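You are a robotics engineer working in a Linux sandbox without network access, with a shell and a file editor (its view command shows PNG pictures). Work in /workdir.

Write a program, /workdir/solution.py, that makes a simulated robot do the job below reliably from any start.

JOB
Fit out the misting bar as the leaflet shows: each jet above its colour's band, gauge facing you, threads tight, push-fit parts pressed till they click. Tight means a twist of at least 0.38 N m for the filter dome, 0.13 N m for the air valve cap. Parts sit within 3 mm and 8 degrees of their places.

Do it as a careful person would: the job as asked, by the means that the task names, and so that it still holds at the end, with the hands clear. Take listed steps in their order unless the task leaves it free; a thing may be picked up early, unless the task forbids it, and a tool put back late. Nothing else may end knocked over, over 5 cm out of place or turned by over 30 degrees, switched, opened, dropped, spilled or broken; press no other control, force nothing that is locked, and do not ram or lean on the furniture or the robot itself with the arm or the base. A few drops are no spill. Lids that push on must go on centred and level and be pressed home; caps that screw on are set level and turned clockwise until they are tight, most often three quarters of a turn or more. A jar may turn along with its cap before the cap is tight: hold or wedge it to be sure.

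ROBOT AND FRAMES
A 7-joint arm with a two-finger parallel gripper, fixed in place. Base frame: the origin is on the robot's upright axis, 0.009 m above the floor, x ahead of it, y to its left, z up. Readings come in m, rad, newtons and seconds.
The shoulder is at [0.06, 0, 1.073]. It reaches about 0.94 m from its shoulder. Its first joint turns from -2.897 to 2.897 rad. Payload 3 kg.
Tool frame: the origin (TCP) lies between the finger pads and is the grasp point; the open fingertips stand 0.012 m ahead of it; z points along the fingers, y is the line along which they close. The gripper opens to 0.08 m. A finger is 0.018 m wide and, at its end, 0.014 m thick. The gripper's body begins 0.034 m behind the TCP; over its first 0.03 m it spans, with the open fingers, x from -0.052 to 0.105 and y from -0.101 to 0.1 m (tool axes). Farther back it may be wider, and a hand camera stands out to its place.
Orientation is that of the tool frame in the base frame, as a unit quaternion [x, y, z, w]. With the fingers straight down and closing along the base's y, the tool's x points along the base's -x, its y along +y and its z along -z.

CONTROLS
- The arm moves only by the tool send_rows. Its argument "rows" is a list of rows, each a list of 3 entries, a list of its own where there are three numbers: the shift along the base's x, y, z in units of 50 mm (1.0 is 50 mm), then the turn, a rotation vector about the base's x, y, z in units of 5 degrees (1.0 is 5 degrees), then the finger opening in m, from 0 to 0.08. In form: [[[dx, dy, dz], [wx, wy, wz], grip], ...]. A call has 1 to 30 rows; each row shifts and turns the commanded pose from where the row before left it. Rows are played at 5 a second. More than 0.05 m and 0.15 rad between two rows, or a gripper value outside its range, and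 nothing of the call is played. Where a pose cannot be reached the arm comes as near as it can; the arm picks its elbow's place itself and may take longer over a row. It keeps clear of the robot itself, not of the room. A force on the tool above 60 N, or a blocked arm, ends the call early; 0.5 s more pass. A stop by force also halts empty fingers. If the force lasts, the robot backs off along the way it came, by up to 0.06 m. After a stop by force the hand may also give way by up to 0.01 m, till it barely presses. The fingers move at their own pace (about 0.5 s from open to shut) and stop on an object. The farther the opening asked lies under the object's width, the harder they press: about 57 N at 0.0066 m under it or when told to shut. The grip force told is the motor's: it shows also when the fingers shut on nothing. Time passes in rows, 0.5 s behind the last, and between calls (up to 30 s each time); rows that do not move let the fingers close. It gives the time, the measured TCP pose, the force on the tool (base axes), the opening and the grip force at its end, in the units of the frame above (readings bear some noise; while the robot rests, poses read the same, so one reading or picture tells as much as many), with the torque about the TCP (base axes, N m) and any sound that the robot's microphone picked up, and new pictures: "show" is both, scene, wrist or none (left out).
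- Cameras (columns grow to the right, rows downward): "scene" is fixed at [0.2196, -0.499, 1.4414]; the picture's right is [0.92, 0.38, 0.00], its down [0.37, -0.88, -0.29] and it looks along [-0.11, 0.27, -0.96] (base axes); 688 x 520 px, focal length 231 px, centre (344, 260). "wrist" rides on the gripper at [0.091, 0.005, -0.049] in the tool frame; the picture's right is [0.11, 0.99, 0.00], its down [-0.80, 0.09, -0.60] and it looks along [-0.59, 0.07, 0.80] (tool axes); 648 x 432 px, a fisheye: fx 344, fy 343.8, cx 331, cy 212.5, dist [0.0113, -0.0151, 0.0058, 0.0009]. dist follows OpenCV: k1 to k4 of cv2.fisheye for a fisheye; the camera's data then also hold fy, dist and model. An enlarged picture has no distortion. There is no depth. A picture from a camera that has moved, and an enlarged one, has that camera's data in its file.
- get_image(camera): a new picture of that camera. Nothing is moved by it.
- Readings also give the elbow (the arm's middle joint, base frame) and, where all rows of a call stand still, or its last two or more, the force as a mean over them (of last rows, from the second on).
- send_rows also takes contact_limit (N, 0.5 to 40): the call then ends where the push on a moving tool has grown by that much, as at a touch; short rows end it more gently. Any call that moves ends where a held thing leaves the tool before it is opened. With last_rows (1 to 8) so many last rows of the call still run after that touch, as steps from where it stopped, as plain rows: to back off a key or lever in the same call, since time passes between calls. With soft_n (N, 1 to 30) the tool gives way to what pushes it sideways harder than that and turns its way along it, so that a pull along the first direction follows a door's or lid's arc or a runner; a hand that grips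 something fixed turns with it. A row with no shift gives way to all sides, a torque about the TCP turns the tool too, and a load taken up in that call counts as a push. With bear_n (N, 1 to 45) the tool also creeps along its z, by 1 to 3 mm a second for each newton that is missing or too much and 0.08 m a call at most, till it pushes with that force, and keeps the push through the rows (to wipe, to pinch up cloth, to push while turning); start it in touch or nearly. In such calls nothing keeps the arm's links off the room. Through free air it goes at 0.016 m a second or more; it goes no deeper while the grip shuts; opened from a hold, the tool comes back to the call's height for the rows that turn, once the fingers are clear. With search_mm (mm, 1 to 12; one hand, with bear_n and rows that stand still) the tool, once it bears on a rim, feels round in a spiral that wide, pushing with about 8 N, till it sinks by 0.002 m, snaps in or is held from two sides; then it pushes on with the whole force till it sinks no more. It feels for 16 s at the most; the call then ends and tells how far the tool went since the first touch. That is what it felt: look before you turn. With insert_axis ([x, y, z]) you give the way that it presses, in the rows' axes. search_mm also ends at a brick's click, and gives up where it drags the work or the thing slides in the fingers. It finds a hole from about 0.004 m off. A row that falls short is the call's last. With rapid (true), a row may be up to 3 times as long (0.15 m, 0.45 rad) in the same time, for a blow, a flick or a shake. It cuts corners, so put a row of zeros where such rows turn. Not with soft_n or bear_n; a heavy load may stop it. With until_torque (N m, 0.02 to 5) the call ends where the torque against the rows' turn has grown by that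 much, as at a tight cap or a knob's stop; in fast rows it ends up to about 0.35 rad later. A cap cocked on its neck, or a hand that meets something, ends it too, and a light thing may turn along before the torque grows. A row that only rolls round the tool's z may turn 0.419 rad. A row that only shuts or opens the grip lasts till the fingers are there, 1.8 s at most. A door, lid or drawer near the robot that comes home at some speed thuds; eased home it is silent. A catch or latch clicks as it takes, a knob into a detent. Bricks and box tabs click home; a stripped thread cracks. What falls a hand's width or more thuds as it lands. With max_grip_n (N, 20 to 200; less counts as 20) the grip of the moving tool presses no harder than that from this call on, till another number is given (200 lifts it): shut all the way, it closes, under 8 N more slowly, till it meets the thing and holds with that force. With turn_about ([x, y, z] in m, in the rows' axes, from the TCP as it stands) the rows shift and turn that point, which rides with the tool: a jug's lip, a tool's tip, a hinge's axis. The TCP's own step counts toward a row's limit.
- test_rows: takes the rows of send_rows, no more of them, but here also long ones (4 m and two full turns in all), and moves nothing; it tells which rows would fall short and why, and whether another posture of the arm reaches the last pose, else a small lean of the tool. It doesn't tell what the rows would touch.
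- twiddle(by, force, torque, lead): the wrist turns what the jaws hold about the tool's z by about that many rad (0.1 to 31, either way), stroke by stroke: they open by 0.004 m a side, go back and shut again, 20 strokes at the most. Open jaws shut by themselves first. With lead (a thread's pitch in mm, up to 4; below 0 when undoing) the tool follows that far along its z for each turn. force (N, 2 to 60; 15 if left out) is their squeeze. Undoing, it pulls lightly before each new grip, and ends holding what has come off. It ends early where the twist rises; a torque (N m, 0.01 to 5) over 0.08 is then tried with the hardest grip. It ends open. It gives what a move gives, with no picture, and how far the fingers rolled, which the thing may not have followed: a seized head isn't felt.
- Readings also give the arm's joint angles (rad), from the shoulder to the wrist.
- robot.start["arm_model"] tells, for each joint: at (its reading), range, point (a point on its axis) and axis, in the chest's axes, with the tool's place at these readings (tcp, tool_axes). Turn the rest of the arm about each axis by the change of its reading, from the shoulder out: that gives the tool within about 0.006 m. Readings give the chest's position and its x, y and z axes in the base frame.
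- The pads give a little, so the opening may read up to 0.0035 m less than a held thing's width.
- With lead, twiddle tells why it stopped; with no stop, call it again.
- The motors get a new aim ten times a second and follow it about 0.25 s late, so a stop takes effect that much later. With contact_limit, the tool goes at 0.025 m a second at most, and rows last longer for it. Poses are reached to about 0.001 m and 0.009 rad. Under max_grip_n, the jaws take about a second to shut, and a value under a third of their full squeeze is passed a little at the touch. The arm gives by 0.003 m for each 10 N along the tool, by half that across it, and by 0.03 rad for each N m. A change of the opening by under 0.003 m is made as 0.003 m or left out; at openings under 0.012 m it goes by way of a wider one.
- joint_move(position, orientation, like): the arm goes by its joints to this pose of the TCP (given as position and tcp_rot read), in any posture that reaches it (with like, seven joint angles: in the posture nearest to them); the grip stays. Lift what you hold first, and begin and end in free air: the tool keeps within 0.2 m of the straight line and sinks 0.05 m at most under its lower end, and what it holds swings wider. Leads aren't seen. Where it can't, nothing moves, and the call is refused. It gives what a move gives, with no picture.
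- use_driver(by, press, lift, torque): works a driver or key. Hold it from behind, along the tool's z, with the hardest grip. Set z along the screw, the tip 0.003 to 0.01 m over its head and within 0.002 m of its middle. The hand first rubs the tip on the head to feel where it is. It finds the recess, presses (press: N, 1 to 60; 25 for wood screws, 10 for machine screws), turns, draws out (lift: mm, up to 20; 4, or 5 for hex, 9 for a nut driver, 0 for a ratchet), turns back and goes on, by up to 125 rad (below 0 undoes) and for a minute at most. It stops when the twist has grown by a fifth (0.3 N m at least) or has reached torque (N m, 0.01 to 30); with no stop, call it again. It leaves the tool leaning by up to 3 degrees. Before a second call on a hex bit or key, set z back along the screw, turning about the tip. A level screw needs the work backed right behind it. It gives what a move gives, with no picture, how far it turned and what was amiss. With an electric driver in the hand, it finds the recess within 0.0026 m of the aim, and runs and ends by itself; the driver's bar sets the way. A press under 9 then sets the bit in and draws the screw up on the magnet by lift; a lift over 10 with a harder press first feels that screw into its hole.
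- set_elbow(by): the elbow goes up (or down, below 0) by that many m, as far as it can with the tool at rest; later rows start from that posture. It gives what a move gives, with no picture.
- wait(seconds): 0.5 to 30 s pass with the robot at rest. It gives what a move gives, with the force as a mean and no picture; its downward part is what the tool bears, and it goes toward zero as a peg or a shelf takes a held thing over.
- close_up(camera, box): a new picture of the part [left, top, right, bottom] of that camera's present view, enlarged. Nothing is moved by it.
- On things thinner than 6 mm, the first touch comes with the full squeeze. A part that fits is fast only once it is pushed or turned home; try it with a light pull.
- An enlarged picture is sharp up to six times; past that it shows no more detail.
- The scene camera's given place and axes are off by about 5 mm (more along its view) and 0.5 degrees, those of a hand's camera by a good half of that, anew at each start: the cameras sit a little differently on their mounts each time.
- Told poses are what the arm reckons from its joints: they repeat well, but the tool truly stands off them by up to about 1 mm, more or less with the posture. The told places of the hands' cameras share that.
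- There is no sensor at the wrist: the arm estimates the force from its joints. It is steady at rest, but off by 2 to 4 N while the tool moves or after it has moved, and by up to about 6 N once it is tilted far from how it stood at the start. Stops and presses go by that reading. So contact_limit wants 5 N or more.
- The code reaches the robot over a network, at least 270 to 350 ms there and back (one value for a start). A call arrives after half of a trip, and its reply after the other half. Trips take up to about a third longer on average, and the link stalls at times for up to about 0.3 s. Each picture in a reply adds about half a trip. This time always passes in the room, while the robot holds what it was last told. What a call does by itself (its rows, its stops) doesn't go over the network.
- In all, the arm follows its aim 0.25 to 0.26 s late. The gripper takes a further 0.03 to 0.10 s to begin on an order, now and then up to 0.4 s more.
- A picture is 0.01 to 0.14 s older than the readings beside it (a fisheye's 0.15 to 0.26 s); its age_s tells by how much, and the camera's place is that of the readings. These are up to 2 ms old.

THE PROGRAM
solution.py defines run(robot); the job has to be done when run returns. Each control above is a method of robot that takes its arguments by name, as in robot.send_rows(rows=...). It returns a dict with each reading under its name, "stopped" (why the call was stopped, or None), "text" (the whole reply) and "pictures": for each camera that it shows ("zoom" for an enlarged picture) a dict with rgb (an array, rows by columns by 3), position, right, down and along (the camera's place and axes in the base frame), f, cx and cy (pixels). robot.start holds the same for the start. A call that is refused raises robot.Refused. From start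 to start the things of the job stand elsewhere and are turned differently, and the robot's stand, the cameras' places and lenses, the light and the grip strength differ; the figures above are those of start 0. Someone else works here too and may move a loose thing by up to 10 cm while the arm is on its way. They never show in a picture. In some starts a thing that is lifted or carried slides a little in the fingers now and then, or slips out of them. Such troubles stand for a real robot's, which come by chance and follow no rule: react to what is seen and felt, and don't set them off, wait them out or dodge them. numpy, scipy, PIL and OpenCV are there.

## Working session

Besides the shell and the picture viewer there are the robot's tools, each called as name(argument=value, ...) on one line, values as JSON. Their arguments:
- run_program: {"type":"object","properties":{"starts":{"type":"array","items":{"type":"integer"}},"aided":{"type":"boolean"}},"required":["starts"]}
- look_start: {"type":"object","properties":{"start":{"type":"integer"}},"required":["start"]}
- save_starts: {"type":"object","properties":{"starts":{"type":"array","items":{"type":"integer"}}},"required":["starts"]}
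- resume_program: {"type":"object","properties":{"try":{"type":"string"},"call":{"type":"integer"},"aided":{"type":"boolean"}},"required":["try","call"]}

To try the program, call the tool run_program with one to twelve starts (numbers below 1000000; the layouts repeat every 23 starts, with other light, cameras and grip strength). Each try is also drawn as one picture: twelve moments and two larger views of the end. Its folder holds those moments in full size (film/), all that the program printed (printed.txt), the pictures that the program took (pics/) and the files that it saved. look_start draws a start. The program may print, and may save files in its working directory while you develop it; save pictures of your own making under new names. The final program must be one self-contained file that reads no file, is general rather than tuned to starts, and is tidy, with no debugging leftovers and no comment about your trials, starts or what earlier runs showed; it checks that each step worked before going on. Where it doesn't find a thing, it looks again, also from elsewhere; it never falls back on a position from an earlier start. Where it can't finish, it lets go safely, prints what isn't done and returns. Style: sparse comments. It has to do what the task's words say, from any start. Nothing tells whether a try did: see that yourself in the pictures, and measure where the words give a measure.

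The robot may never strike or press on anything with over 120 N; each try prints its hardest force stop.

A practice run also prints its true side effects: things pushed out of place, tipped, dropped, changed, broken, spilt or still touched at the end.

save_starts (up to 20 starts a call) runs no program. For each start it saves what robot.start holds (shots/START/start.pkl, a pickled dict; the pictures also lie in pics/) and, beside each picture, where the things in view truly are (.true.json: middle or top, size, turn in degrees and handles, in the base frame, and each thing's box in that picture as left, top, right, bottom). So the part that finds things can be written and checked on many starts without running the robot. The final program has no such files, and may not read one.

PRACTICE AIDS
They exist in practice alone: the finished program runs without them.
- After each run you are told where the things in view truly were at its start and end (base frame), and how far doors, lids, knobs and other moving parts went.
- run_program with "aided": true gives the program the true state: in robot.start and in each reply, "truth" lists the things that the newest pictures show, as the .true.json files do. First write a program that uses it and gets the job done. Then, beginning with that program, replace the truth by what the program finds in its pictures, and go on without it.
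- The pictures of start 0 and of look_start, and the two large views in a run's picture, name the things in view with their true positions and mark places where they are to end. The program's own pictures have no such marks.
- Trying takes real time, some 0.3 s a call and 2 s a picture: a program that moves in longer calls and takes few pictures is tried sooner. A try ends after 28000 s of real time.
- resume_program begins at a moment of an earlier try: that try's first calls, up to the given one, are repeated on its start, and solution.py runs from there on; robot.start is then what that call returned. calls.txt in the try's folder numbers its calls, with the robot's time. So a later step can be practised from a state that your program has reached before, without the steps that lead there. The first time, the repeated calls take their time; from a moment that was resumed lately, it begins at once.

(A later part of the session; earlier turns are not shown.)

```bash
cd /workdir; cat src/d_models.py src/e_bar.py; sed -n 1,200p src/f_bench.py
```

```text
# ---------------------------------------------------------------- the hand, the bar and the parts

SEEN_BOXES = 7
PAD_NOTCH = np.array([8.8, 0, 3.2]) * MM
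BENCH_HEIGHT = 0.735
PORT_X, PORT_TOP = np.array([0, 65, 130, 195]), 56
FIXTURES = {"gauge port": (-65, 58), "head": (-135, 70), "valve": (260, 78)}
PLATE = np.array([[-205, -44, 0], [314, 44, 8]])
CLAMPS = [np.array([[x - 5, -19, 0], [x + 5, 19, 18]]) for x in (-90, 32, 163, 226)]
RACK = np.array([[-115, -85, 0], [115, 25, 16]])
BOARD, BOARD_HOLE = np.array([[-40, -35, 0], [110, 35, 16]]), np.array([80, 0, 16])
GAUGE_CENTRE = UP * 44
RING_WALL = 24
ROUGHNESS = {"dome": 1.0 * MM, "cap": 0.7 * MM, "gauge": 0.6 * MM}
HOLDER_LEVEL = {"riser": 5, "ring": 25, "jet": 7}
SEARCH_ORDER = ("dome", "cap", "ring", "cartridge", "float", "gauge", "riser", "jet", "spreader")
COLOURS = ("blue", "orange", "green", "red")
ALONG_X = turn(EY * np.pi / 2)
ALONG_Y = turn(-EX * np.pi / 2)

# Heights in mm: where a part is gripped, how much higher will do, how deep it sits; the grip force in N.
Handling = namedtuple("Handling", "grip leeway depth force fixing")
HANDLING = {
    "float": Handling(34, 6.5, 26, 25, "loose"),
    "ring": Handling(0.5, 5.5, 11.4, 20, "loose"),
    "cartridge": Handling(52, 6.5, 10, 30, "loose"),
    "cap": Handling(12, 6.5, 10.2, 40, "thread"),
    "dome": Handling(40, 6.5, 8, 200, "thread"),
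    "gauge": Handling(44, 6.5, 12, 200, "click"),
    "riser": Handling(71, 7, 11, 200, "click"),
    "jet": Handling(16.5, 7, 9, 200, "click"),
    "spreader": Handling(16.9, 6.5, 8, 40, "click"),
}

PROFILES = {
    "port": [([(0, -11), (10.8, -11), (10.8, -3), (10, -3), (10, -1), (9, 0), (5, 0), (4.15, -0.9), (4.15, -10),
               (0, -10)], [3, 7])],
    "pipe": [([(0, -203), (8, -203), (8, -189), (14.5, -189)]
              + [(r, x + dx) for x in (-65, *PORT_X, 260) for r, dx in ((14, -18), (16, -18), (16, 18), (14, 18))]
              + [(14, 287), (17, 287), (17, 305), (0, 305)], [], Pose(UP * 28 * MM, ALONG_X))],
    "holder": [([(0, 0), (30, 0), (30, 16), (0, 16)], [])],
    "peg": [([(0, -9), (23.5, -9), (23.5, 0), (20.3, 0), (20.3, 5), (19, 6.5), (0, 6.5)], [])],
    "gauge port": [([(0, -12), (11, -12), (11, -1), (10, 0), (6.8, 0), (5.93, -0.9), (5.93, -11), (0, -11)], [5])],
    "head": [([(0, -62), (26.7, -62), (26.7, -11.9), (26.4, -11.6), (21.5, -11.6), (21.5, -0.9), (20.6, 0), (16.3, 0),
               (15.6, -0.7), (15.6, -10), (0, -10)], [2, 5, 8])],
    "valve": [([(0, -35), (15, -35), (15, -1), (14, 0), (12, 0), (10.9, -1), (10.9, -30), (0, -30)], [5])],
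    "float": [([(0, 0), (8, 0), (10, 2), (10, 34), (8, 36), (0, 36)], [])],
    "ring": [([(22.4, 0), (26.4, 0), (26.4, 3.5), (22.4, 3.5)], [])],
    "cartridge": [([(11.5, 0), (14, 0), (15, 1), (15, 5), (14.3, 5), (14.3, 28), (15, 28), (15, 32), (14.3, 32),
                    (14.3, 55), (15, 55), (15, 59), (14, 60), (11.5, 60)], [0, 4, 5, 8, 9, 13])],
    "cap": [([(15.5, 0), (19, 0), (19, 18.7), (15, 24.6), (2.9, 24.6), (2.9, 21.5), (13, 21.5), (15.5, 17)], [0, 4])],
    "dome": [([(22, 0), (26, 0), (26, 13.3), (24.3, 15.5), (23.4, 57), (18.5, 64.3), (0, 64.3), (0, 61), (17, 61),
               (22, 13)], [0])],
    "gauge": [([(0, 0), (4.8, 0), (5.75, 1), (5.75, 12), (8.7, 12), (8.7, 24), (0, 24)], []),
              ([(0, -11), (20.6, -11), (22, -9.6), (22, 9.6), (20.6, 11), (0, 11)], [1, 4], Pose(GAUGE_CENTRE * MM, ALONG_Y))],
    "riser": [([(0, 0), (3.2, 0), (4, 0.8), (4, 11), (7.5, 11), (7.5, 14), (6, 15), (6, 63), (8, 66), (8, 78), (7, 79),
                (4.9, 79), (4.1, 78.2), (4.1, 69), (0, 69)], [12])],
    "jet": [([(0, 0), (3.2, 0), (4, 0.8), (4, 9), (8.6, 9), (8.6, 21.2), (7.1, 23), (3, 23), (3, 30), (2.2, 31),
              (0, 31)], [])],
    "spreader": [([(3.1, 0), (6.7, 0), (7.4, 0.7), (7.4, 10.3), (5.1, 12.3), (10.5, 16.2), (10.5, 17.8), (0, 17.8),
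                   (0, 9), (3.1, 9)], [0, 3, 6])],
}


@lru_cache
def make_shapes(scale):
    return {name: Shape(*[Lathe(*spec, scale=scale) for spec in specs]) for name, specs in PROFILES.items()}


def hand_boxes(opening):
    """The hand as boxes (low corner, high corner) in tool axes; the fingertips come first."""
    w = opening / 2 / MM
    boxes = []
    for x, y0, y1, z0, z1 in ((9, 0, 13.5, -5, 12), (9.5, 5, 20, -15, -5), (10.5, 8, 26, -34, -15)):
        boxes += [((-x, w + y0, z0), (x, w + y1, z1)), ((-x, -w - y1, z0), (x, -w - y0, z1))]
    boxes += [((-19, -101, -55), (19, 101, -35)), ((-26, -104, -104), (26, 104, -55)),
              ((-53, -16, -81), (0, 16, -42)), ((66, -20, -84), (96, 20, -44)), ((96, -20, -84), (108, 20, -55)),
              ((25, -10, -100), (70, 10, -62)), ((-46, -46, -260), (46, 46, -88)),
              ((-56, -56, -160), (0, 0, -105)), ((-68, -68, -160), (-10, -10, -108)),
              ((-82, -82, -160), (-28, -28, -110)), ((-62, -62, -270), (62, 62, -160))]
    return np.array(boxes) * MM


def plan_view(view, frame, low, high, cell):
    """The picture as laid flat on the x-y plane of frame, and where it covers that plane."""
    x, y = np.meshgrid(np.arange(low[0], high[0], cell), np.arange(low[1], high[1], cell))
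    points = frame(np.stack([x, y, 0 * x], -1))
    uv = view.project(points)
    seen = view.inside(uv, 1) & (unit(points - view.cam.p) @ view.cam.axis > 0.45)
    seen[seen] = ~behind_hand(view, points[seen])
    coarse = cell > 2.5 * (view.cam.p[2] - frame.p[2]) / view.f[0]
    return sample(view.smooth(1.5 if coarse else 0.8), uv), seen


def spot_bar(view):
    """The best match for the bar (a pale pipe with two black fittings on a grey plate): score and pose."""
    cell, low, high = 4 * MM, np.array([-0.9, 0.25]), (0.9, 1.0)
    best = (0.0, None)
    for yaw in np.radians(np.arange(0, 360, 2.5)):
        frame = Pose(UP * (BENCH_HEIGHT + 0.03), turn(UP * yaw))
        if not plan_view(view, frame, (-0.4, 0.45), (0.4, 0.9), 0.05)[1].any():
            continue
        rgb, seen = plan_view(view, frame, low, high, cell)
        light = np.log(rgb.mean(2) + 10)
        warm = np.log((rgb[..., 0] + 10) / (rgb[..., 2] + 10))
        for scale in (0.94, 1.0, 1.06):
            def mean(image, x, y, length, width):
                dx, dy, w, h = np.round(np.array([x - 60, y, length / 2, width / 2]) * scale * MM / cell).astype(int)
                return np.roll(cv2.blur(image, (2 * w + 1, 2 * h + 1)), (-dy, -dx), (0, 1))

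            pipe = np.minimum.reduce([mean(light, x, 0, 105, 14) for x in (-45, 67, 180)])
            side = (mean(light, 67, -28, 330, 10) + mean(light, 67, 28, 330, 10)) / 2
            head, valve = mean(light, -135, 0, 36, 36), mean(light, 260, 0, 18, 24)
            wood = mean(warm, 67, -85, 330, 40) - mean(warm, 67, 0, 330, 50)
            score = (np.clip(pipe - side + 0.1, 0, 0.6) * np.clip(pipe - head, 0, 1.5) * np.clip(pipe - valve, 0, 1.5)
                     * np.clip(side - head, 0, 0.4) * np.clip(wood, 0, 0.25) * 10
                     * mean(seen.astype(np.float32), 60, 0, 420, 60) ** 4)
            _, top, _, spot = cv2.minMaxLoc(score)
            if top > best[0]:
                x, y = low + np.array(spot) * cell
                best = (top, Pose(frame([x - 60 * MM * scale, y, -0.03]), frame.R))
    return best


def sight_ports(view, bar, scale, radius):
    """The ports that the view shows near their expected places: (view, place on the bar, pixel, distance)."""
    shapes, found = make_shapes(1.0), []
    for name, x, top in [("port", x, PORT_TOP) for x in PORT_X] + [("gauge port", *FIXTURES["gauge port"])]:
        shape, place = shapes[name], np.array([x, 0, top]) * MM
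        pose = Pose(view.cam.p + (bar(place * scale) - view.cam.p) / scale)
        if not view.inside(view.project(pose.p), 10 * MM / view.pixel(pose.p)):
            continue
        middle = pose(shape.middle)
        pose = pose.shifted(view.at_height(Hunt(view, shape, middle, radius).best(pose)[1], middle[2]) - middle)
        pose = pose.shifted(align(lambda d: [(view, shape, pose.shifted(d))], [0.015] * 3, FINE))
        match = Match(view, shape, pose, MM)
        if match.share > 0.8 and match.support().mean() > 0.55:
            found.append((view, place, view.project(pose.p), norm(pose.p - view.cam.p)))
    return found


def sight_notch(view):
    """The dark notch between the shut pads, as a sighting without a place on the bar."""
    point = view.tool(PAD_NOTCH)
    near = np.zeros(view.rgb.shape[:2], np.uint8)
    cv2.circle(near, [int(x) for x in view.project(point)], int(5 * MM / view.pixel(point)), 1, -1)
    darkest, _, spot, _ = cv2.minMaxLoc(view.smooth(3.0).mean(2) / (view.smooth(9.0).mean(2) + 2), near)
    return [(view, None, np.array(spot), 0.1)] if darkest < 0.7 else []


def solve_bar(sightings, rough):
    """The bar's pose and size and the camera's mounting error that agree with the sightings, and their misses."""
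    def bar_at(x):
        return Pose(rough.p + x[:3], turn(UP * x[3]) @ rough.R)

    def misses(x):
        rows = []
        for view, place, uv, distance in sightings:
            view.remount(x[5:])
            point = view.tool(PAD_NOTCH) if place is None else bar_at(x)(place * (1 + x[4]))
            depth = 0 if place is None else norm(point - view.cam.p) - distance * (1 + x[4])
            rows.append(np.append((view.project(point) - uv) * view.pixel(point), 0.1 * depth) / (distance / 0.2) ** 2)
        return np.array(rows)

    prior = np.array([0.03, 0.03, 0.012, 0.1, 0.05] + [0.004] * 3 + [0.006] * 3)
    x, weight = np.zeros(11), np.ones((len(sightings), 1))
    for slack in (8 * MM, 3 * MM, 1.5 * MM, MM, MM):
        x = least_squares(lambda x: np.append(misses(x) * weight / (0.2 * MM), x / prior), x, x_scale=prior).x
        weight = 1 / (1 + (misses(x) ** 2).sum(1, keepdims=True) / slack ** 2)
    return bar_at(x), 1 + x[4], x[5:], np.linalg.norm(misses(x), axis=1)


# ---------------------------------------------------------------- what is on the bench

HUES = {"blue": (222, 25), "green": (138, 25), "orange": (21, 12), "red": (-1, 18), "yellow": (46, 9)}
STOCK = [("float", "yellow"), ("ring", "red"), ("cartridge", "yellow"), ("cap", "red"), ("dome", "black"),
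         ("gauge", "grey")] + [("riser", "black"), ("spreader", "grey")] * 4 + [("jet", c) for c in COLOURS]
FIXED_PLACES = (("float", "valve"), ("ring", "head"), ("cartridge", "head"), ("cap", "valve"), ("dome", "head"),
                ("gauge", "gauge port"))
LYING_PITCH = {"spreader": 0.19, "dome": -0.02}
WORK_AREA = np.array([[-0.56, -0.36], [0.66, 0.26]])
LEAFLET_LEAN = np.radians(31)


def hsv(rgb):
    return cv2.cvtColor(np.float32(rgb).reshape(1, -1, 3), cv2.COLOR_RGB2HSV)[0].T.reshape((3,) + np.shape(rgb)[:-1])


def ramp(x, zero, one):
    return np.clip((x - zero) / (one - zero), 0, 1)


def warmth(rgb):
    return (rgb[..., 0] - rgb[..., 2]) / (rgb[..., 0] + rgb[..., 2] + 0.05)


class Part:
    def __init__(self, kind, colour, shape):
        self.kind, self.colour, self.shape = kind, colour, shape
        self.name = f"{colour} jet" if kind == "jet" else kind
        self.pose = self.hue = self.last = self.safe_at = None
        self.fitted = self.handled = False
        self.setbacks = self.turnings = 0
        self.shunned = []


class Slot:
    """The place of one part: in or on the mouth of its host, a (shape, pose) pair."""

    def __init__(self, kind, host, mm, name=None):
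        self.kind, self.host, self.name = kind, host, name or kind
        self.depth = HANDLING[kind].depth * mm
        self.mouth = host[1](UP * host[0].height)
        self.seat = Pose(self.mouth - UP * self.depth, host[1].R)

    def rise(self, pose):
        """How far a part at that pose stands above the seat; endless if it is not in the mouth."""
        off = pose.p - self.seat.p
        return off[2] if norm(off[:2]) < 3 * MM and off[2] < self.depth and pose.axis[2] > 0.99 else np.inf


class Bench:
    """The bar, the parts and the things round them, as far as they have been seen."""

    def __init__(self, bar, scale, views):
        self.bar, self.mm, self.shapes = bar, MM * scale, make_shapes(scale)
        self.level = bar.p[2]
        self.parts = [Part(kind, colour, self.shapes[kind]) for kind, colour in STOCK]
        self.ports = [Pose(bar(np.array([x, 0, PORT_TOP]) * self.mm), bar.R) for x in PORT_X]
        self.sites = {name: Pose(bar(np.array([x, 0, top]) * self.mm), bar.R) for name, (x, top) in FIXTURES.items()}
        self.rack = self.board = self.leaflet = self.wood = None
        self.front, self.refuted = WORK_AREA[0, 1], []
        rim = np.array([heading(a) for a in np.arange(12) * np.pi / 6]) * 7 * self.mm
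        self.white = self.colour_at([(view, port.p + rim) for view in views for port in self.ports])
        self.bands = self.read_bands(views)

    def slots(self):
        """Every place to be filled, in the leaflet's order."""
        def stacked(kind, below, names):
            return [Slot(kind, (self.shapes[s.kind], s.seat), self.mm, name) for s, name in zip(below, names)]

        fixed = [Slot(kind, (self.shapes[site], self.sites[site]), self.mm) for kind, site in FIXED_PLACES]
        risers = [Slot("riser", (self.shapes["port"], port), self.mm) for port in self.ports]
        jets = stacked("jet", risers, [f"{band} jet" for band in self.bands])
        return fixed + risers + jets + stacked("spreader", jets, [None] * 4)

    @staticmethod
    def colour_at(spots):
        seen = [sample(view.smooth(0.8), view.project(points))[view.inside(view.project(points), 2)
                                                               & ~behind_hand(view, points)] for view, points in spots]
        return np.median(np.concatenate(seen), 0)

    def read_bands(self, views):
        """The band colour of each port; the light shifts all four hues alike."""
        hues = []
        for port in self.ports:
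            spots = [(view, np.array([port.p + (heading(azimuth(view.cam.p - port.p) + a) * 10.8 - UP * 7) * self.mm
                                      for a in np.linspace(-0.7, 0.7, 7)])) for view in views]
            hues.append(hsv(self.colour_at(spots) / self.white)[0])

        def mismatch(order):
            off = wrap(np.radians(np.array(hues) - [HUES[colour][0] for colour in order]))
            return off.var() + 0.1 * off.mean() ** 2

        return min(permutations(COLOURS), key=mismatch)

    def tint(self, colour):
        """A function that tells, from 0 to 1, how much pixels have that colour."""
        def share(rgb):
            rgb = rgb / self.white
            hue, saturation, value = hsv(rgb)
            if colour in HUES:
                middle, width = HUES[colour]
                pale = 0.28 if middle > 90 else np.clip(hsv(self.wood)[1] + 0.04, 0.42, 0.54)
                off = np.abs((hue - middle + 180) % 360 - 180)
                return ramp(off, width + 3, width - 2) * ramp(saturation, pale, pale + 0.13)
            if colour == "black":
                return ramp((rgb[..., 0] - rgb[..., 2]) / (self.wood[0] - self.wood[2]), 0.5, 0.2) * ramp(value, 0.72, 0.5)
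            return ramp(warmth(rgb) / warmth(self.wood), 0.7, 0.1) * ramp(value, 0.35, 0.55)

        return share

    def slabs(self):
        """The flat things on the bench, each as a frame and two corners in it."""
        known = [(self.bar, PLATE), (self.rack, RACK), (self.board, BOARD)] + [(self.bar, clamp) for clamp in CLAMPS]
        return [(frame, corners * self.mm) for frame, corners in known if frame]

    def support(self, point):
        tops = [high[2] for frame, (low, high) in self.slabs()
                if np.all(((frame.local(point) > low) & (frame.local(point) < high))[:2])]
        return self.level + max(tops, default=0)

    def solids(self, *but):
        """The bar's fittings and the parts, as (shape, pose) pairs."""
        return ([(self.shapes["pipe"], self.bar)] + [(self.shapes["port"], port) for port in self.ports]
                + [(self.shapes[name], pose) for name, pose in self.sites.items()]
                + [(part.shape, part.pose) for part in self.parts if part.pose and part not in but])

    def around(self, part, point):
        return [(shape, pose) for shape, pose in self.solids(part) if norm(pose(shape.middle) - point) < shape.reach + 0.1]

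    def holder(self, part, pose):
        """What hides some of a part that stands in the rack or on the peg."""
        foot = HOLDER_LEVEL.get(part.kind, np.inf) * self.mm + self.level
        if pose.axis[2] < 0.9 or abs(pose.p[2] - foot) > 7 * MM:
            return []
        if part.kind == "ring":
            return [(self.shapes["peg"], Pose([*pose.p[:2], foot]))]
        return [(self.shapes["holder"], Pose([*pose.p[:2], self.level]))]

    def likeness(self, view, part, pose, others, by_colour=True):
        """How well the picture bears out that the part is at that pose, from 0 to 1, and how much of it shows."""
        slack = ROUGHNESS.get(part.kind, 0.35 * MM)
        match = Match(view, part.shape, pose, max(MM, 1.5 * slack), others)
        if match.share < 0.3 or match.outline.sum() < 8:
            return 0.0, 0.0
        inside = sample(view.smooth(0.8), match.uv - max(1.2 * MM / match.pixel, 2) * match.n)
        edges = match.support(slack).mean()
        colour = self.tint(part.colour)(inside).mean() / (0.45 if part.kind in ("float", "ring", "cap", "jet") else 0.2)
        stem = match.P[:, 2] < 21 * self.mm
        if part.kind == "gauge" and stem.sum() > 15:  # its mirror sides make weak edges, so the brass stem counts too
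            hue, saturation, _ = hsv(inside[stem] / self.white)
            edges *= 0.7 + 0.55 * ramp(np.mean((np.abs(hue - 44) < 14) & (saturation > hsv(self.wood)[1] + 0.1)), 0.1, 0.4)
        return edges * (min(1, colour) if by_colour else 1), match.share

    def stances(self, part):
        """The ways in which a part can rest: its rotation, and how high its foot is if it is in its holder."""
        upright = [turn(UP * a) for a in np.arange(12) * np.pi / 12] if part.kind == "gauge" else [np.eye(3)]
        ways = [(R, None) for R in upright if part.kind not in ("riser", "jet")]
        if part.kind in HOLDER_LEVEL:
            ways.append((np.eye(3), HOLDER_LEVEL[part.kind] * self.mm))
        if part.kind in ("cap", "dome", "spreader"):
            ways.append((turn(EX * np.pi), None))
        if part.kind == "ring" and part.handled:  # it may hang askew on its peg or on the bar
            askew = [turn(heading(k * np.pi / 6) * tilt) for k in range(12) for tilt in (0.2, 0.42, 0.65)]
            ways += [(R, foot and foot * self.mm) for R in askew for foot in (None, 29, 46, 66)]
        if part.kind != "ring":
            lying = turn(EY * (np.pi / 2 - LYING_PITCH.get(part.kind, 0))) @ turn(UP * np.pi / 2)
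            count = {"riser": 72, "gauge": 72, "dome": 48, "spreader": 16, "cap": 16}.get(part.kind, 24)
            ways += [(turn(UP * a) @ lying, None) for a in np.arange(count) * 2 * np.pi / count]
        return ways

    def resting(self, view, uv, shape, R, foot):
        middle = R @ shape.middle
        if foot is None:
            height = middle[2] - (shape.points @ R[2]).min()
            height += self.support(view.at_height(uv, self.level + height + 4 * MM))
        else:
            height = self.level + foot + middle[2]
        return Pose(view.at_height(uv, height) - middle, R)

    def recognise(self, view, part, uv, radius):
        """The likeliest pose of the part within radius of that pixel, with its likeness."""
        shape = part.shape
        point = view.at_height(uv, self.level + shape.reach)
        others = [(s, p) for s, p in self.solids(part)
                  if norm(p(s.middle) - point) < s.reach + shape.reach + radius + 0.06]
        hunt = Hunt(view, shape, point, radius, None if part.colour == "grey" else self.tint(part.colour))
        tries = [(*hunt.best(self.resting(view, uv, shape, *way)), way) for way in self.stances(part)]
        tries.sort(key=lambda t: -t[0])
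        best, spread = (0.0, None), np.array([3 * MM, 3 * MM, 1.5 * MM, 0.06, 0.06, 0.15])
        for score, spot, way in tries[:4] + [t for t in tries[4:] if t[2][0][2, 2] > 0.99][:2]:
            if score < max(0.14, 0.65 * tries[0][0]):
                continue
            start = self.resting(view, spot, shape, *way)
            round_it = others + self.holder(part, start)
            askew = part.kind == "ring" and start.axis[2] < 0.99
            pose = fit([view], shape, start, spread * (1 + 2 * askew), round_it, COARSE)
            likeness, share = self.likeness(view, part, pose, round_it)
            likeness *= min(1, 0.7 + share ** 2) * (1 - 0.08 * askew)
            if likeness > best[0] and abs((pose(shape.middle) - start(shape.middle))[2]) < 0.012:
                best = (likeness, pose)
```

```bash
cd /workdir; sed -n 200,420p src/f_bench.py; cat src/g_arm.py
```

```text
                best = (likeness, pose)
        return best

    def confirm(self, view, part, pose):
        """The part's pose in a close view, given where it should be, or None."""
        middle = pose(part.shape.middle)
        others = self.around(part, middle) + self.holder(part, pose)
        starts = [pose]
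        if part.kind == "jet" and pose.axis[2] < 0.7:
            starts.append(pose.turned(turn(UP * np.pi), pose(UP * 16 * self.mm)))
        fits = [fit([view], part.shape, start, [3 * MM, 3 * MM, MM, 0.05, 0.05, 0.15], others, COARSE) for start in starts]
        if part.kind == "gauge" and abs(pose.R[2, 1]) > 0.9:  # its mirror rim hardly shows, so try it dead flat too
            R = swing(fits[0].R[:, 1], UP * np.sign(pose.R[2, 1])) @ fits[0].R
            flat = self.resting(view, view.project(fits[0](part.shape.middle)), part.shape, R, None)
            fits.append(fit([view], part.shape, flat, [2 * MM, 2 * MM, 0.1 * MM, 1e-4, 1e-4, 0.1], others, COARSE))
        best = max([(self.likeness(view, part, found, others)[0], found) for found in fits], key=lambda b: b[0])
        if best[0] < 0.8:
            best = max(best, self.recognise(view, part, view.project(middle), 0.016), key=lambda b: b[0])
        self.score = best
        if best[0] < 0.52:
            return None
        flipped = part.kind == "gauge" and best[1].R[:, 1] @ pose.R[:, 1] < 0
        return best[1] * Pose(R=turn(UP * np.pi * flipped))

    def in_mouth(self, view, part, seat):
        """The part's pose if it stands on or straight above the seat, or None."""
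        others = self.around(part, seat.p)
        axes = turn(UP * azimuth(seat.p - view.cam.p))
        fits = [fit([view], part.shape, seat.shifted(UP * rise * MM), [1e-6, 1.5 * MM, 2 * MM, 0.02, 0.01, 0.1], others, FINE, axes)
                for rise in (0, 2.5, 5, 7.5, 10)]
        best = max([(self.likeness(view, part, found, others)[0], found) for found in fits], key=lambda b: b[0])
        self.score = best
        return best[1] if best[0] > (0.8 if part.kind == "ring" else 0.6) else None

    def in_fingers(self, view, part, pose, by_colour):
        """The pose of a held part that may have slid or swung from where it was gripped, or None."""
        tool, others, best = view.tool, self.around(part, pose.p), (0.5, None)
        loose = 0.08 if part.kind in ("gauge", "spreader", "ring") else 0.02
        for tip, drop in product((0, 0.25, -0.25, 0.6, -0.6), (0, 5 * MM, -5 * MM, 10 * MM)):
            start = pose.turned(turn(tool.R[:, 1] * tip), tool(UP * PAD_NOTCH[2])).shifted(-UP * drop)
            for reaches, play in ((FINE, 0.002), (COARSE, 0.1)):
                found = fit([view], part.shape, start, [2 * MM, 0.5 * MM, 2 * MM, loose, play, loose], others, reaches, tool.R)
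                score = self.likeness(view, part, found, others, by_colour)[0] - 0.3 * angle(found.axis, pose.axis)
                best = max(best, (score, found), key=lambda b: b[0])
            if best[0] > 0.8:
                break
        return best[1]

    def borne_out(self, views, part, pose):
        """The part's mean likeness in those of the views that show its place, or 1 if none does."""
        others = self.solids(part) + self.holder(part, pose)
        scores = [self.likeness(view, part, fit([view], part.shape, pose, [1.5 * MM] * 3 + [0.04] * 3, others,
                                                (3.5 * MM,) + FINE), others)
                  for view in views if view.inside(view.project(pose(part.shape.middle)), 35)]
        likeness, share = np.array(scores + [(1, 0.01)]).T
        return np.average(likeness, weights=share ** 2)

    def blobs(self, view, part):
        """Patches of the part's colour and size that no known thing accounts for: (strength, pixel)."""
        step = 3
        uv = np.stack(np.meshgrid(*[np.arange(1, n, step) for n in view.size]), -1)
        rgb = sample(view.smooth(1.5), uv)
        colour = self.tint(part.colour)(rgb).astype(np.float32)
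        if part.colour == "grey":
            colour *= np.minimum(rgb.mean(2) / np.median(rgb), 1.5)
        points = view.at_height(uv, self.level + part.shape.reach)
        on_bar = self.bar.local(points)[..., :2]
        free = np.all((on_bar > (WORK_AREA[0, 0], self.front - 0.012)) & (on_bar < WORK_AREA[1]), -1)
        free[free] = ~behind_hand(view, points[free])
        free = free.astype(np.uint8)
        clouds = [pose(shape.points[::5]) for shape, pose in self.solids() if shape is not self.shapes["peg"]]
        for cloud in clouds + [self.leaflet_face(0.03)]:
            cloud = cloud[unit(cloud - view.cam.p) @ view.cam.axis > 0.3]
            if len(cloud) > 2:
                cv2.fillConvexPoly(free, cv2.convexHull(np.int32(view.project(cloud) / step)), 0)
        free = cv2.erode(free, None)
        size = 0.7 * part.shape.radius / view.pixel(points[len(points) // 2, points.shape[1] // 2]) / step
        colour *= free if part.colour != "grey" else 1
        contrast = cv2.GaussianBlur(colour, (0, 0), size) - cv2.GaussianBlur(colour, (0, 0), 2.5 * size)
        contrast = contrast * (free | (part.kind == "ring")) / {"ring": 0.25, "cartridge": 0.5}.get(part.kind, 1)
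        found = []
        while len(found) < 10:
            _, strength, _, spot = cv2.minMaxLoc(contrast)
            if strength < 0.07:
                break
            found.append((strength, uv[spot[::-1]]))
            cv2.circle(contrast, spot, int(2.5 * size) + 2, 0, -1)
        if part.kind == "spreader":  # grey on grey makes no patch
            plate = view.project(self.bar([np.array([x, y, 20]) * self.mm for x in range(-195, 315, 36) for y in (-32, 32)]))
            found += [(0.1, spot) for spot in plate[view.inside(plate, 60)]]
        if part.kind == "riser":  # they stand in a row
            row = [p.pose(p.shape.middle) for p in self.parts if p.kind == "riser" and p.pose and not p.fitted]
            beside = [view.project(a + unit(b - a) * side * self.mm) for a, b in zip(row, row[1:] + row[:1]) for side in (-60, 60)]
            found += [(0.24, spot) for spot in beside if view.inside(spot, 40)]
        return found

    def search(self, views):
        """Looks in the views for the parts whose place is not known."""
        for weakest, enough in ((0.25, 0.72), (0.07, 0.6)):
            tried = {}
            for part in sorted(self.parts, key=lambda p: SEARCH_ORDER.index(p.kind)):
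                if part.pose:
                    continue
                if part.name not in tried:
                    blobs = [(strength * view.centrality(uv), view, uv)
                             for view in views for strength, uv in self.blobs(view, part) if strength > weakest]
                    tried[part.name] = iter(sorted(blobs, key=lambda b: -b[0])[:120 if part.kind == "spreader" else 25])
                for _, view, uv in tried[part.name]:
                    if any(other.pose and other.name == part.name and view.covers(other, uv) for other in self.parts):
                        continue
                    likeness, pose = self.recognise(view, part, uv, max(part.shape.reach, 0.02))
                    needed = enough + 0.12 * (part.kind == "spreader")
                    plain = likeness > 0.75 and part.colour != "grey"
                    if (likeness > needed and not self.taken(part, pose)
                            and (bo := self.borne_out([] if plain else [v for v in views if v is not view], part, pose)) > needed - 0.1):
                        part.pose, part.seen = pose, (likeness, view, bo)
                        if part.kind == "gauge":
                            self.find_dial(views, part)
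                        break
        self.tell_red_from_orange(views)

    def review(self, views):
        """Forgets the places of loose parts that are no longer there, and looks for all that are missing."""
        for part in self.parts:
            if part.pose and not part.fitted and self.borne_out(views, part, part.pose) < 0.35:
                part.last, part.pose = part.pose.p, None
        self.search(views)

    def tell_red_from_orange(self, views):
        jets = [part for part in self.parts if part.name in ("orange jet", "red jet")]
        for jet in jets:
            if jet.pose and jet.hue is None:
                body = jet.pose(jet.shape.points[::7] * [0.6, 0.6, 0.2] + UP * 13 * self.mm)
                jet.hue = wrap(np.radians(hsv(self.colour_at([(view, body) for view in views]) / self.white)[0]))
        orange, red = jets
        if orange.pose and red.pose and orange.hue < red.hue:
            orange.pose, orange.hue, red.pose, red.hue = red.pose, red.hue, orange.pose, orange.hue

    def taken(self, part, pose):
        """Whether something else is already there, or close looks have shown that the part isn't."""
        points, middle = pose(part.shape.points[::3]), pose(part.shape.middle)
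        if sum(kind == part.kind and norm(place - middle) < 8 * MM for kind, place in self.refuted) > 1:
            return True
        for shape, other in self.solids(part):
            if norm(other(shape.middle) - middle) < shape.reach + part.shape.reach:
                inside = (shape.crossings(other.local(points), np.ones(3)) > 0).sum(1) % 2
                if inside.mean() > (0.08 if part.kind == "spreader" else 0.3):
                    return True
        return any(other.pose and other is not part and not other.fitted
                   and norm(other.pose(other.shape.middle) - middle) < 0.012 for other in self.parts)

    def find_dial(self, views, gauge):
        """Turns the gauge's frame so that the face with the marks on it looks along -y."""
        centre = GAUGE_CENTRE * self.mm
        sights = [(unit(gauge.pose.local(view.cam.p) - centre)[1], view) for view in views
                  if view.inside(view.project(gauge.pose(centre)), 30)]
        side, view = max(sights, key=lambda s: abs(s[0]), default=(0, None))
        if abs(side) < 0.3:
            return
        x, z = np.meshgrid(*[np.arange(-17, 17, 0.5)] * 2)
        face = gauge.pose(centre + np.stack([x, 0 * x + 11 * np.sign(side), z], -1) * self.mm)
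        grey = cv2.GaussianBlur(sample(view.smooth(0.8), view.project(face)).mean(2), (0, 0), 0.8)
        marks = 1 - grey / (cv2.morphologyEx(grey, cv2.MORPH_CLOSE, np.ones((11, 11))) + 1e-6)
        self.marks = (side, np.percentile(marks[np.hypot(x, z) < 14], 90))
        if (self.marks[1] > 0.07) == (side > 0):
            gauge.pose = gauge.pose * Pose(R=turn(UP * np.pi))

    def leaflet_face(self, step):
        if self.leaflet is None:
            return np.zeros((0, 3))
        frame, width = self.leaflet
        x, z = np.meshgrid(np.linspace(0, width, int(width / step) + 2), np.arange(0, 0.38, step))
        return frame(np.stack([x, z * np.tan(LEAFLET_LEAN), z], -1).reshape(-1, 3))

    def map_top(self, views):
        """Finds the colour of the bench top, its front edge and the foot of the leaflet."""
        cell, low, high = 4 * MM, np.array([-0.45, -0.45]), (0.55, 0.32)
        plans = [plan_view(view, self.bar, low, high, cell) for view in views]
        x, y = np.meshgrid(np.arange(low[0], high[0], cell), np.arange(low[1], high[1], cell))
        self.wood = np.median(np.concatenate([rgb[seen & (np.abs(y + 0.08) < 0.15)] for rgb, seen in plans]), 0) / self.white
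        seen = np.any([seen for _, seen in plans], 0)
        wood = np.any([seen & (warmth(rgb / self.white) > 0.55 * warmth(self.wood)) for rgb, seen in plans], 0)
        self.front = y[np.argmax(wood.sum(1) > 0.6 * seen.sum(1) + 10), 0]
        paper = np.float32(np.where(wood, -1, seen & (y > PLATE[1, 1] * self.mm + 0.008)))
        best, middle = 0.7, tuple((np.array([0.06, 0.13]) - low) / cell)
        for yaw in np.arange(-30, 31):
            warp = cv2.getRotationMatrix2D(middle, float(yaw), 1)
            level = cv2.warpAffine(paper, warp, paper.shape[::-1])
            band = cv2.blur(level, (91, 5))
            _, score, _, (u, v) = cv2.minMaxLoc(band[6:] - band[:-6])
            if score > best:
                gaps = np.flatnonzero(np.r_[True, level[v + 4:v + 10, 1:-1].mean(0) < -0.3, True])
                left, right = min(gaps[gaps <= u].max(), u - 45), max(gaps[gaps >= u].min(), u + 45)
                corner = cv2.invertAffineTransform(warp) @ [left, v + 3, 1] * cell + low
                best = score
                self.leaflet = (self.bar * Pose([*corner, 0], turn(UP * np.radians(yaw))), (right - left) * cell)

    def map_holders(self, views):
        """Places the rack by the risers that stand in it, and the ring's board by the hole beside the ring."""
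        def standing(kind):
            return [p.pose.p for p in self.parts if p.kind == kind and p.pose and self.holder(p, p.pose)]

        feet = sorted(standing("riser"), key=lambda p: p @ self.bar.R[:, 0])
        if len(feet) == 4:
            self.rack = Pose([*np.mean(feet, 0)[:2], self.level], turn(UP * azimuth(feet[-1] - feet[0])))
        for foot in standing("ring"):
            def darkness(yaw):
                hole = Pose([*foot[:2], self.level], turn(UP * yaw))(BOARD_HOLE * self.mm)
                rim = np.array([heading(a) for a in np.arange(8) * np.pi / 4]) * self.mm
                spots = [[(view, hole + r * rim) for view in views] for r in (2.5, 12)]
                return np.nan_to_num(self.colour_at(spots[0]).mean() / self.colour_at(spots[1]).mean(), nan=1)

            yaws = np.radians(np.arange(0, 360, 1.5))
            dark = np.array([darkness(yaw) for yaw in yaws])
            yaw = yaws[np.argmin(sum(np.roll(dark, k) for k in range(-2, 3)))]
            self.board = Pose([*foot[:2], self.level], turn(UP * yaw))
            self.sites["peg"] = Pose(self.board(UP * HOLDER_LEVEL["ring"] * self.mm))


# ---------------------------------------------------------------- the arm

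FINGERS_DOWN = np.diag([-1.0, 1.0, -1.0])


class Setback(Exception):
    """A step did not work out; it may be tried again."""


def hand_down(yaw, pitch=0.0):
    """Fingers down with the camera looking along yaw; a positive pitch swings the fingers that way too."""
    return turn(UP * yaw) @ turn(-EY * pitch) @ FINGERS_DOWN


class Arm:
    def __init__(self, robot):
        self.robot = robot
        start, model = robot.start, robot.start["arm_model"]
        chest = Pose(start["chest position"], np.array(start["chest axes"]).T)
        self.rest = np.array(model["at"])
        self.limits = np.array(model["range"])
        self.pivots, self.axes = chest(model["point"]), unit(np.array(model["axis"]) @ chest.R.T)
        self.rest_tool = chest * Pose(model["tcp"], np.array(model["tool_axes"]).T)
        self.shoulder = self.pivots[0]
        self.clicked, self.stuck, self.slipped_at = False, False, None
        self.note(start)
        self.aim, self.opening = self.tool, min(self.width, 0.08)
        self.mount = np.zeros(6)
        self.lens = robot.get_image(camera="wrist")["pictures"]["wrist"]
        self.eye = self.tool.inv() * View(self.lens).told

    def note(self, reply):
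        self.tool = Pose(reply["position"], Rotation.from_quat(reply["tcp_rot"]).as_matrix())
        self.joints = np.array(reply["joint angles"])
        self.force = np.array(reply["ft_force"])
        self.width, self.squeeze = reply["gripper_width"], reply["grip_force"]
        self.clicked |= any(sound in str(reply.get("heard")) for sound in ("snap", "click"))
        return reply

    def bearing(self, point):
        return azimuth(point - self.shoulder)

    def split(self, pose):
        """A tool pose's roll from the arm's own direction, and its tilt as a rotation vector in the arm's axes."""
        R = turn(-UP * self.bearing(pose.p)) @ pose.R
        tilt = swing(-UP, R[:, 2])
        middle = -self.limits[6].mean()
        return wrap(azimuth(-(tilt.T @ R)[:, 0]) - middle) + middle, rotvec(tilt)

    def between(self, a, b):
        """Poses from a to b, turning the way round that the wrist allows."""
        (roll_a, tilt_a), (roll_b, tilt_b) = self.split(a), self.split(b)
        sweep = abs(roll_b - roll_a) + norm(tilt_b - tilt_a) + abs(wrap(self.bearing(b.p) - self.bearing(a.p)))
        count = int(max(norm(b.p - a.p) / 0.03, sweep / 0.14)) + 1
        poses = []
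        for u in np.arange(1, count + 1) / count:
            p = a.p + u * (b.p - a.p)
            poses.append(Pose(p, turn(UP * self.bearing(p)) @ turn(tilt_a + u * (tilt_b - tilt_a))
                              @ hand_down(roll_a + u * (roll_b - roll_a))))
        return poses

    def forward(self, q):
        link, pivots, axes = Pose(), [], []
        for pivot, axis, change in zip(self.pivots, self.axes, q - self.rest):
            pivots.append(link(pivot))
            axes.append(link.R @ axis)
            R = turn(axis * change)
            link = link * Pose(pivot - R @ pivot, R)
        return link * self.rest_tool, np.array(pivots), np.array(axes)

    def solve(self, pose):
        """Joint angles for a tool pose with the elbow up and some room to every limit, or None."""
        wrist, shoulder = self.rest_tool.local(self.pivots[5]), pose.local(self.shoulder)
        links = np.linalg.norm(np.diff(self.pivots[[1, 3, 5]], axis=0), axis=1)
        if np.hypot(norm(shoulder[:2]) - norm(wrist[:2]), shoulder[2] - wrist[2]) > links.sum() - 3 * MM:
            return None
        q = np.array([self.bearing(pose.p), 0.6, 0, 1.7, 0, 0.85, -self.split(pose)[0]])
        low, high = self.limits[:, 0] + 0.1, self.limits[:, 1] - 0.1
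        low[3], high[3] = 0.55, 2.8
        weight = np.array([1, 1, 0.35, 1, 0.7, 1, 1])
        for _ in range(30):
            q = np.clip(q, low, high)
            tool, pivots, axes = self.forward(q)
            error = np.concatenate([pose.p - tool.p, 0.3 * rotvec(pose.R @ tool.R.T)])
            if norm(error) < 0.5 * MM:
                return q
            J = np.vstack([np.cross(axes, tool.p - pivots).T, 0.3 * axes.T])
            free = weight
            for _ in range(2):
                step = free ** 2 * (J.T @ np.linalg.solve(J * free ** 2 @ J.T + 1e-5 * np.eye(6), error))
                free = np.where((q + step < low) & (q <= low) | (q + step > high) & (q >= high), 0, free)
            q = q + step * min(1, 0.5 / np.abs(step).max())
        return None

    def waypoints(self, poses, stride):
        points = [self.aim]
        for pose in poses:
            last = points[-1]
            shift, swivel = pose.p - last.p, rotvec(pose.R @ last.R.T)
            count = int(max(norm(shift) / stride, norm(swivel) / 0.14) * 0.999) + 1
            points += [Pose(last.p + u * shift, turn(u * swivel) @ last.R) for u in np.arange(1, count + 1) / count]
        return points[1:]

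    def move(self, *poses, stride=0.035, settle=1, **options):
        """Goes through the poses; returns why it was stopped on the way, or None."""
        ahead = self.waypoints(poses + poses[-1:] * settle, stride)
        while ahead:
            leg = ahead[:30]
            rows = [[((b.p - a.p) / 0.05).tolist(), (np.degrees(rotvec(b.R @ a.R.T)) / 5).tolist(), self.opening]
                    for a, b in zip([self.aim] + leg, leg)]
            stopped = self.note(self.robot.send_rows(rows=rows, **options))["stopped"]
            if ahead[30:] and norm(self.tool.p - leg[-1].p) > 0.02:
                stopped = stopped or "out of reach"
            self.aim = self.tool if stopped else leg[-1]
            if not stopped:
                ahead = ahead[30:]
            elif "left the tool" in stopped:  # the next look at the fingers tells whether it is really gone
                self.slipped_at = self.tool.p
                reached = np.argmin([norm(pose.p - self.tool.p) + 0.1 * norm(pose.R - self.tool.R) for pose in leg])
                ahead = self.waypoints(ahead[reached + 1:], stride)
            else:
                return stopped
        return None

    def go(self, *poses, stride=0.035):
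        """Moves through free air."""
        far = norm(poses[-1].p - self.tool.p) > 8 * MM
        stopped = self.move(*poses, stride=stride, settle=2)
        miss, twist = self.tool.p - self.aim.p, rotvec(self.tool.R @ self.aim.R.T)
        if far:
            share = 1.0 if norm(miss) > MM else 0.4
            self.aim = Pose(self.aim.p + share * miss, turn(twist * (1.0 if norm(twist) > 0.012 else 0.4)) @ self.aim.R)
        if stopped or norm(miss) > 0.015 or norm(twist) > 0.1:
            self.aim, self.stuck = self.tool, True
            raise Setback(f"the arm did not get through ({stopped or 'out of reach'})")

    def raise_elbow(self):
        """The elbow drifts sideways and down as the hand turns; this brings it back up."""
        _, pivots, _ = self.forward(self.joints)
        if abs((pivots[3] - self.shoulder) @ unit(np.cross(pivots[5] - self.shoulder, UP))) > 0.1:
            self.note(self.robot.set_elbow(by=0.3))

    def unwind(self):
        """Brings the joints back to their usual posture for the tool's present pose."""
        joints, self.stuck = self.solve(self.tool), False
        if joints is not None and np.abs(joints - self.joints).max() > 0.8:
            self.note(self.robot.joint_move(position=self.tool.p.tolist(), like=joints.tolist(),
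                                            orientation=Rotation.from_matrix(self.tool.R).as_quat().tolist()))
            self.aim = self.tool

    def grip(self, opening, force=200):
        self.opening = float(np.clip(opening, 0, 0.08))
        self.move(self.aim, max_grip_n=force)
        return self.width

    def mean_squeeze(self):
        return np.mean([self.note(self.robot.wait(seconds=0.5))["grip_force"] for _ in range(3)])

    def twiddle(self, **how):
        stopped = self.note(self.robot.twiddle(**how))["stopped"]
        self.aim, self.opening = self.tool, min(self.width, 0.08)
        return stopped

    def camera(self, tool=None):
        """The hand camera as it would stand with the tool at that pose."""
        view = View(self.lens, tool or self.tool, opening=self.width)
        view.told = view.tool * self.eye
        view.remount(self.mount)
        return view

    def aimed_at(self, point, R, distance, ahead=0.0):
        """The tool pose that has the point in the middle of the picture, or that angle further from the fingers."""
        eye = self.camera(Pose(R=R)).cam
        return Pose(point - eye.p - distance * turn(R[:, 1] * ahead) @ eye.axis, R)

    def picture(self):
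        return View(self.robot.get_image(camera="wrist")["pictures"]["wrist"], self.tool, self.mount, self.width)

    def close_up(self, point, radius):
        view = self.camera()
        half = np.clip(np.arctan(radius / norm(point - view.cam.p)) * view.f[0], 50, view.size[1] / 2)
        middle = np.clip(view.project(point), half, view.size - half)
        box = [int(round(x)) for x in (*(middle - half), *(middle + half))]
        return View(self.robot.close_up(camera="wrist", box=box)["pictures"]["zoom"], self.tool, self.mount, self.width)
```

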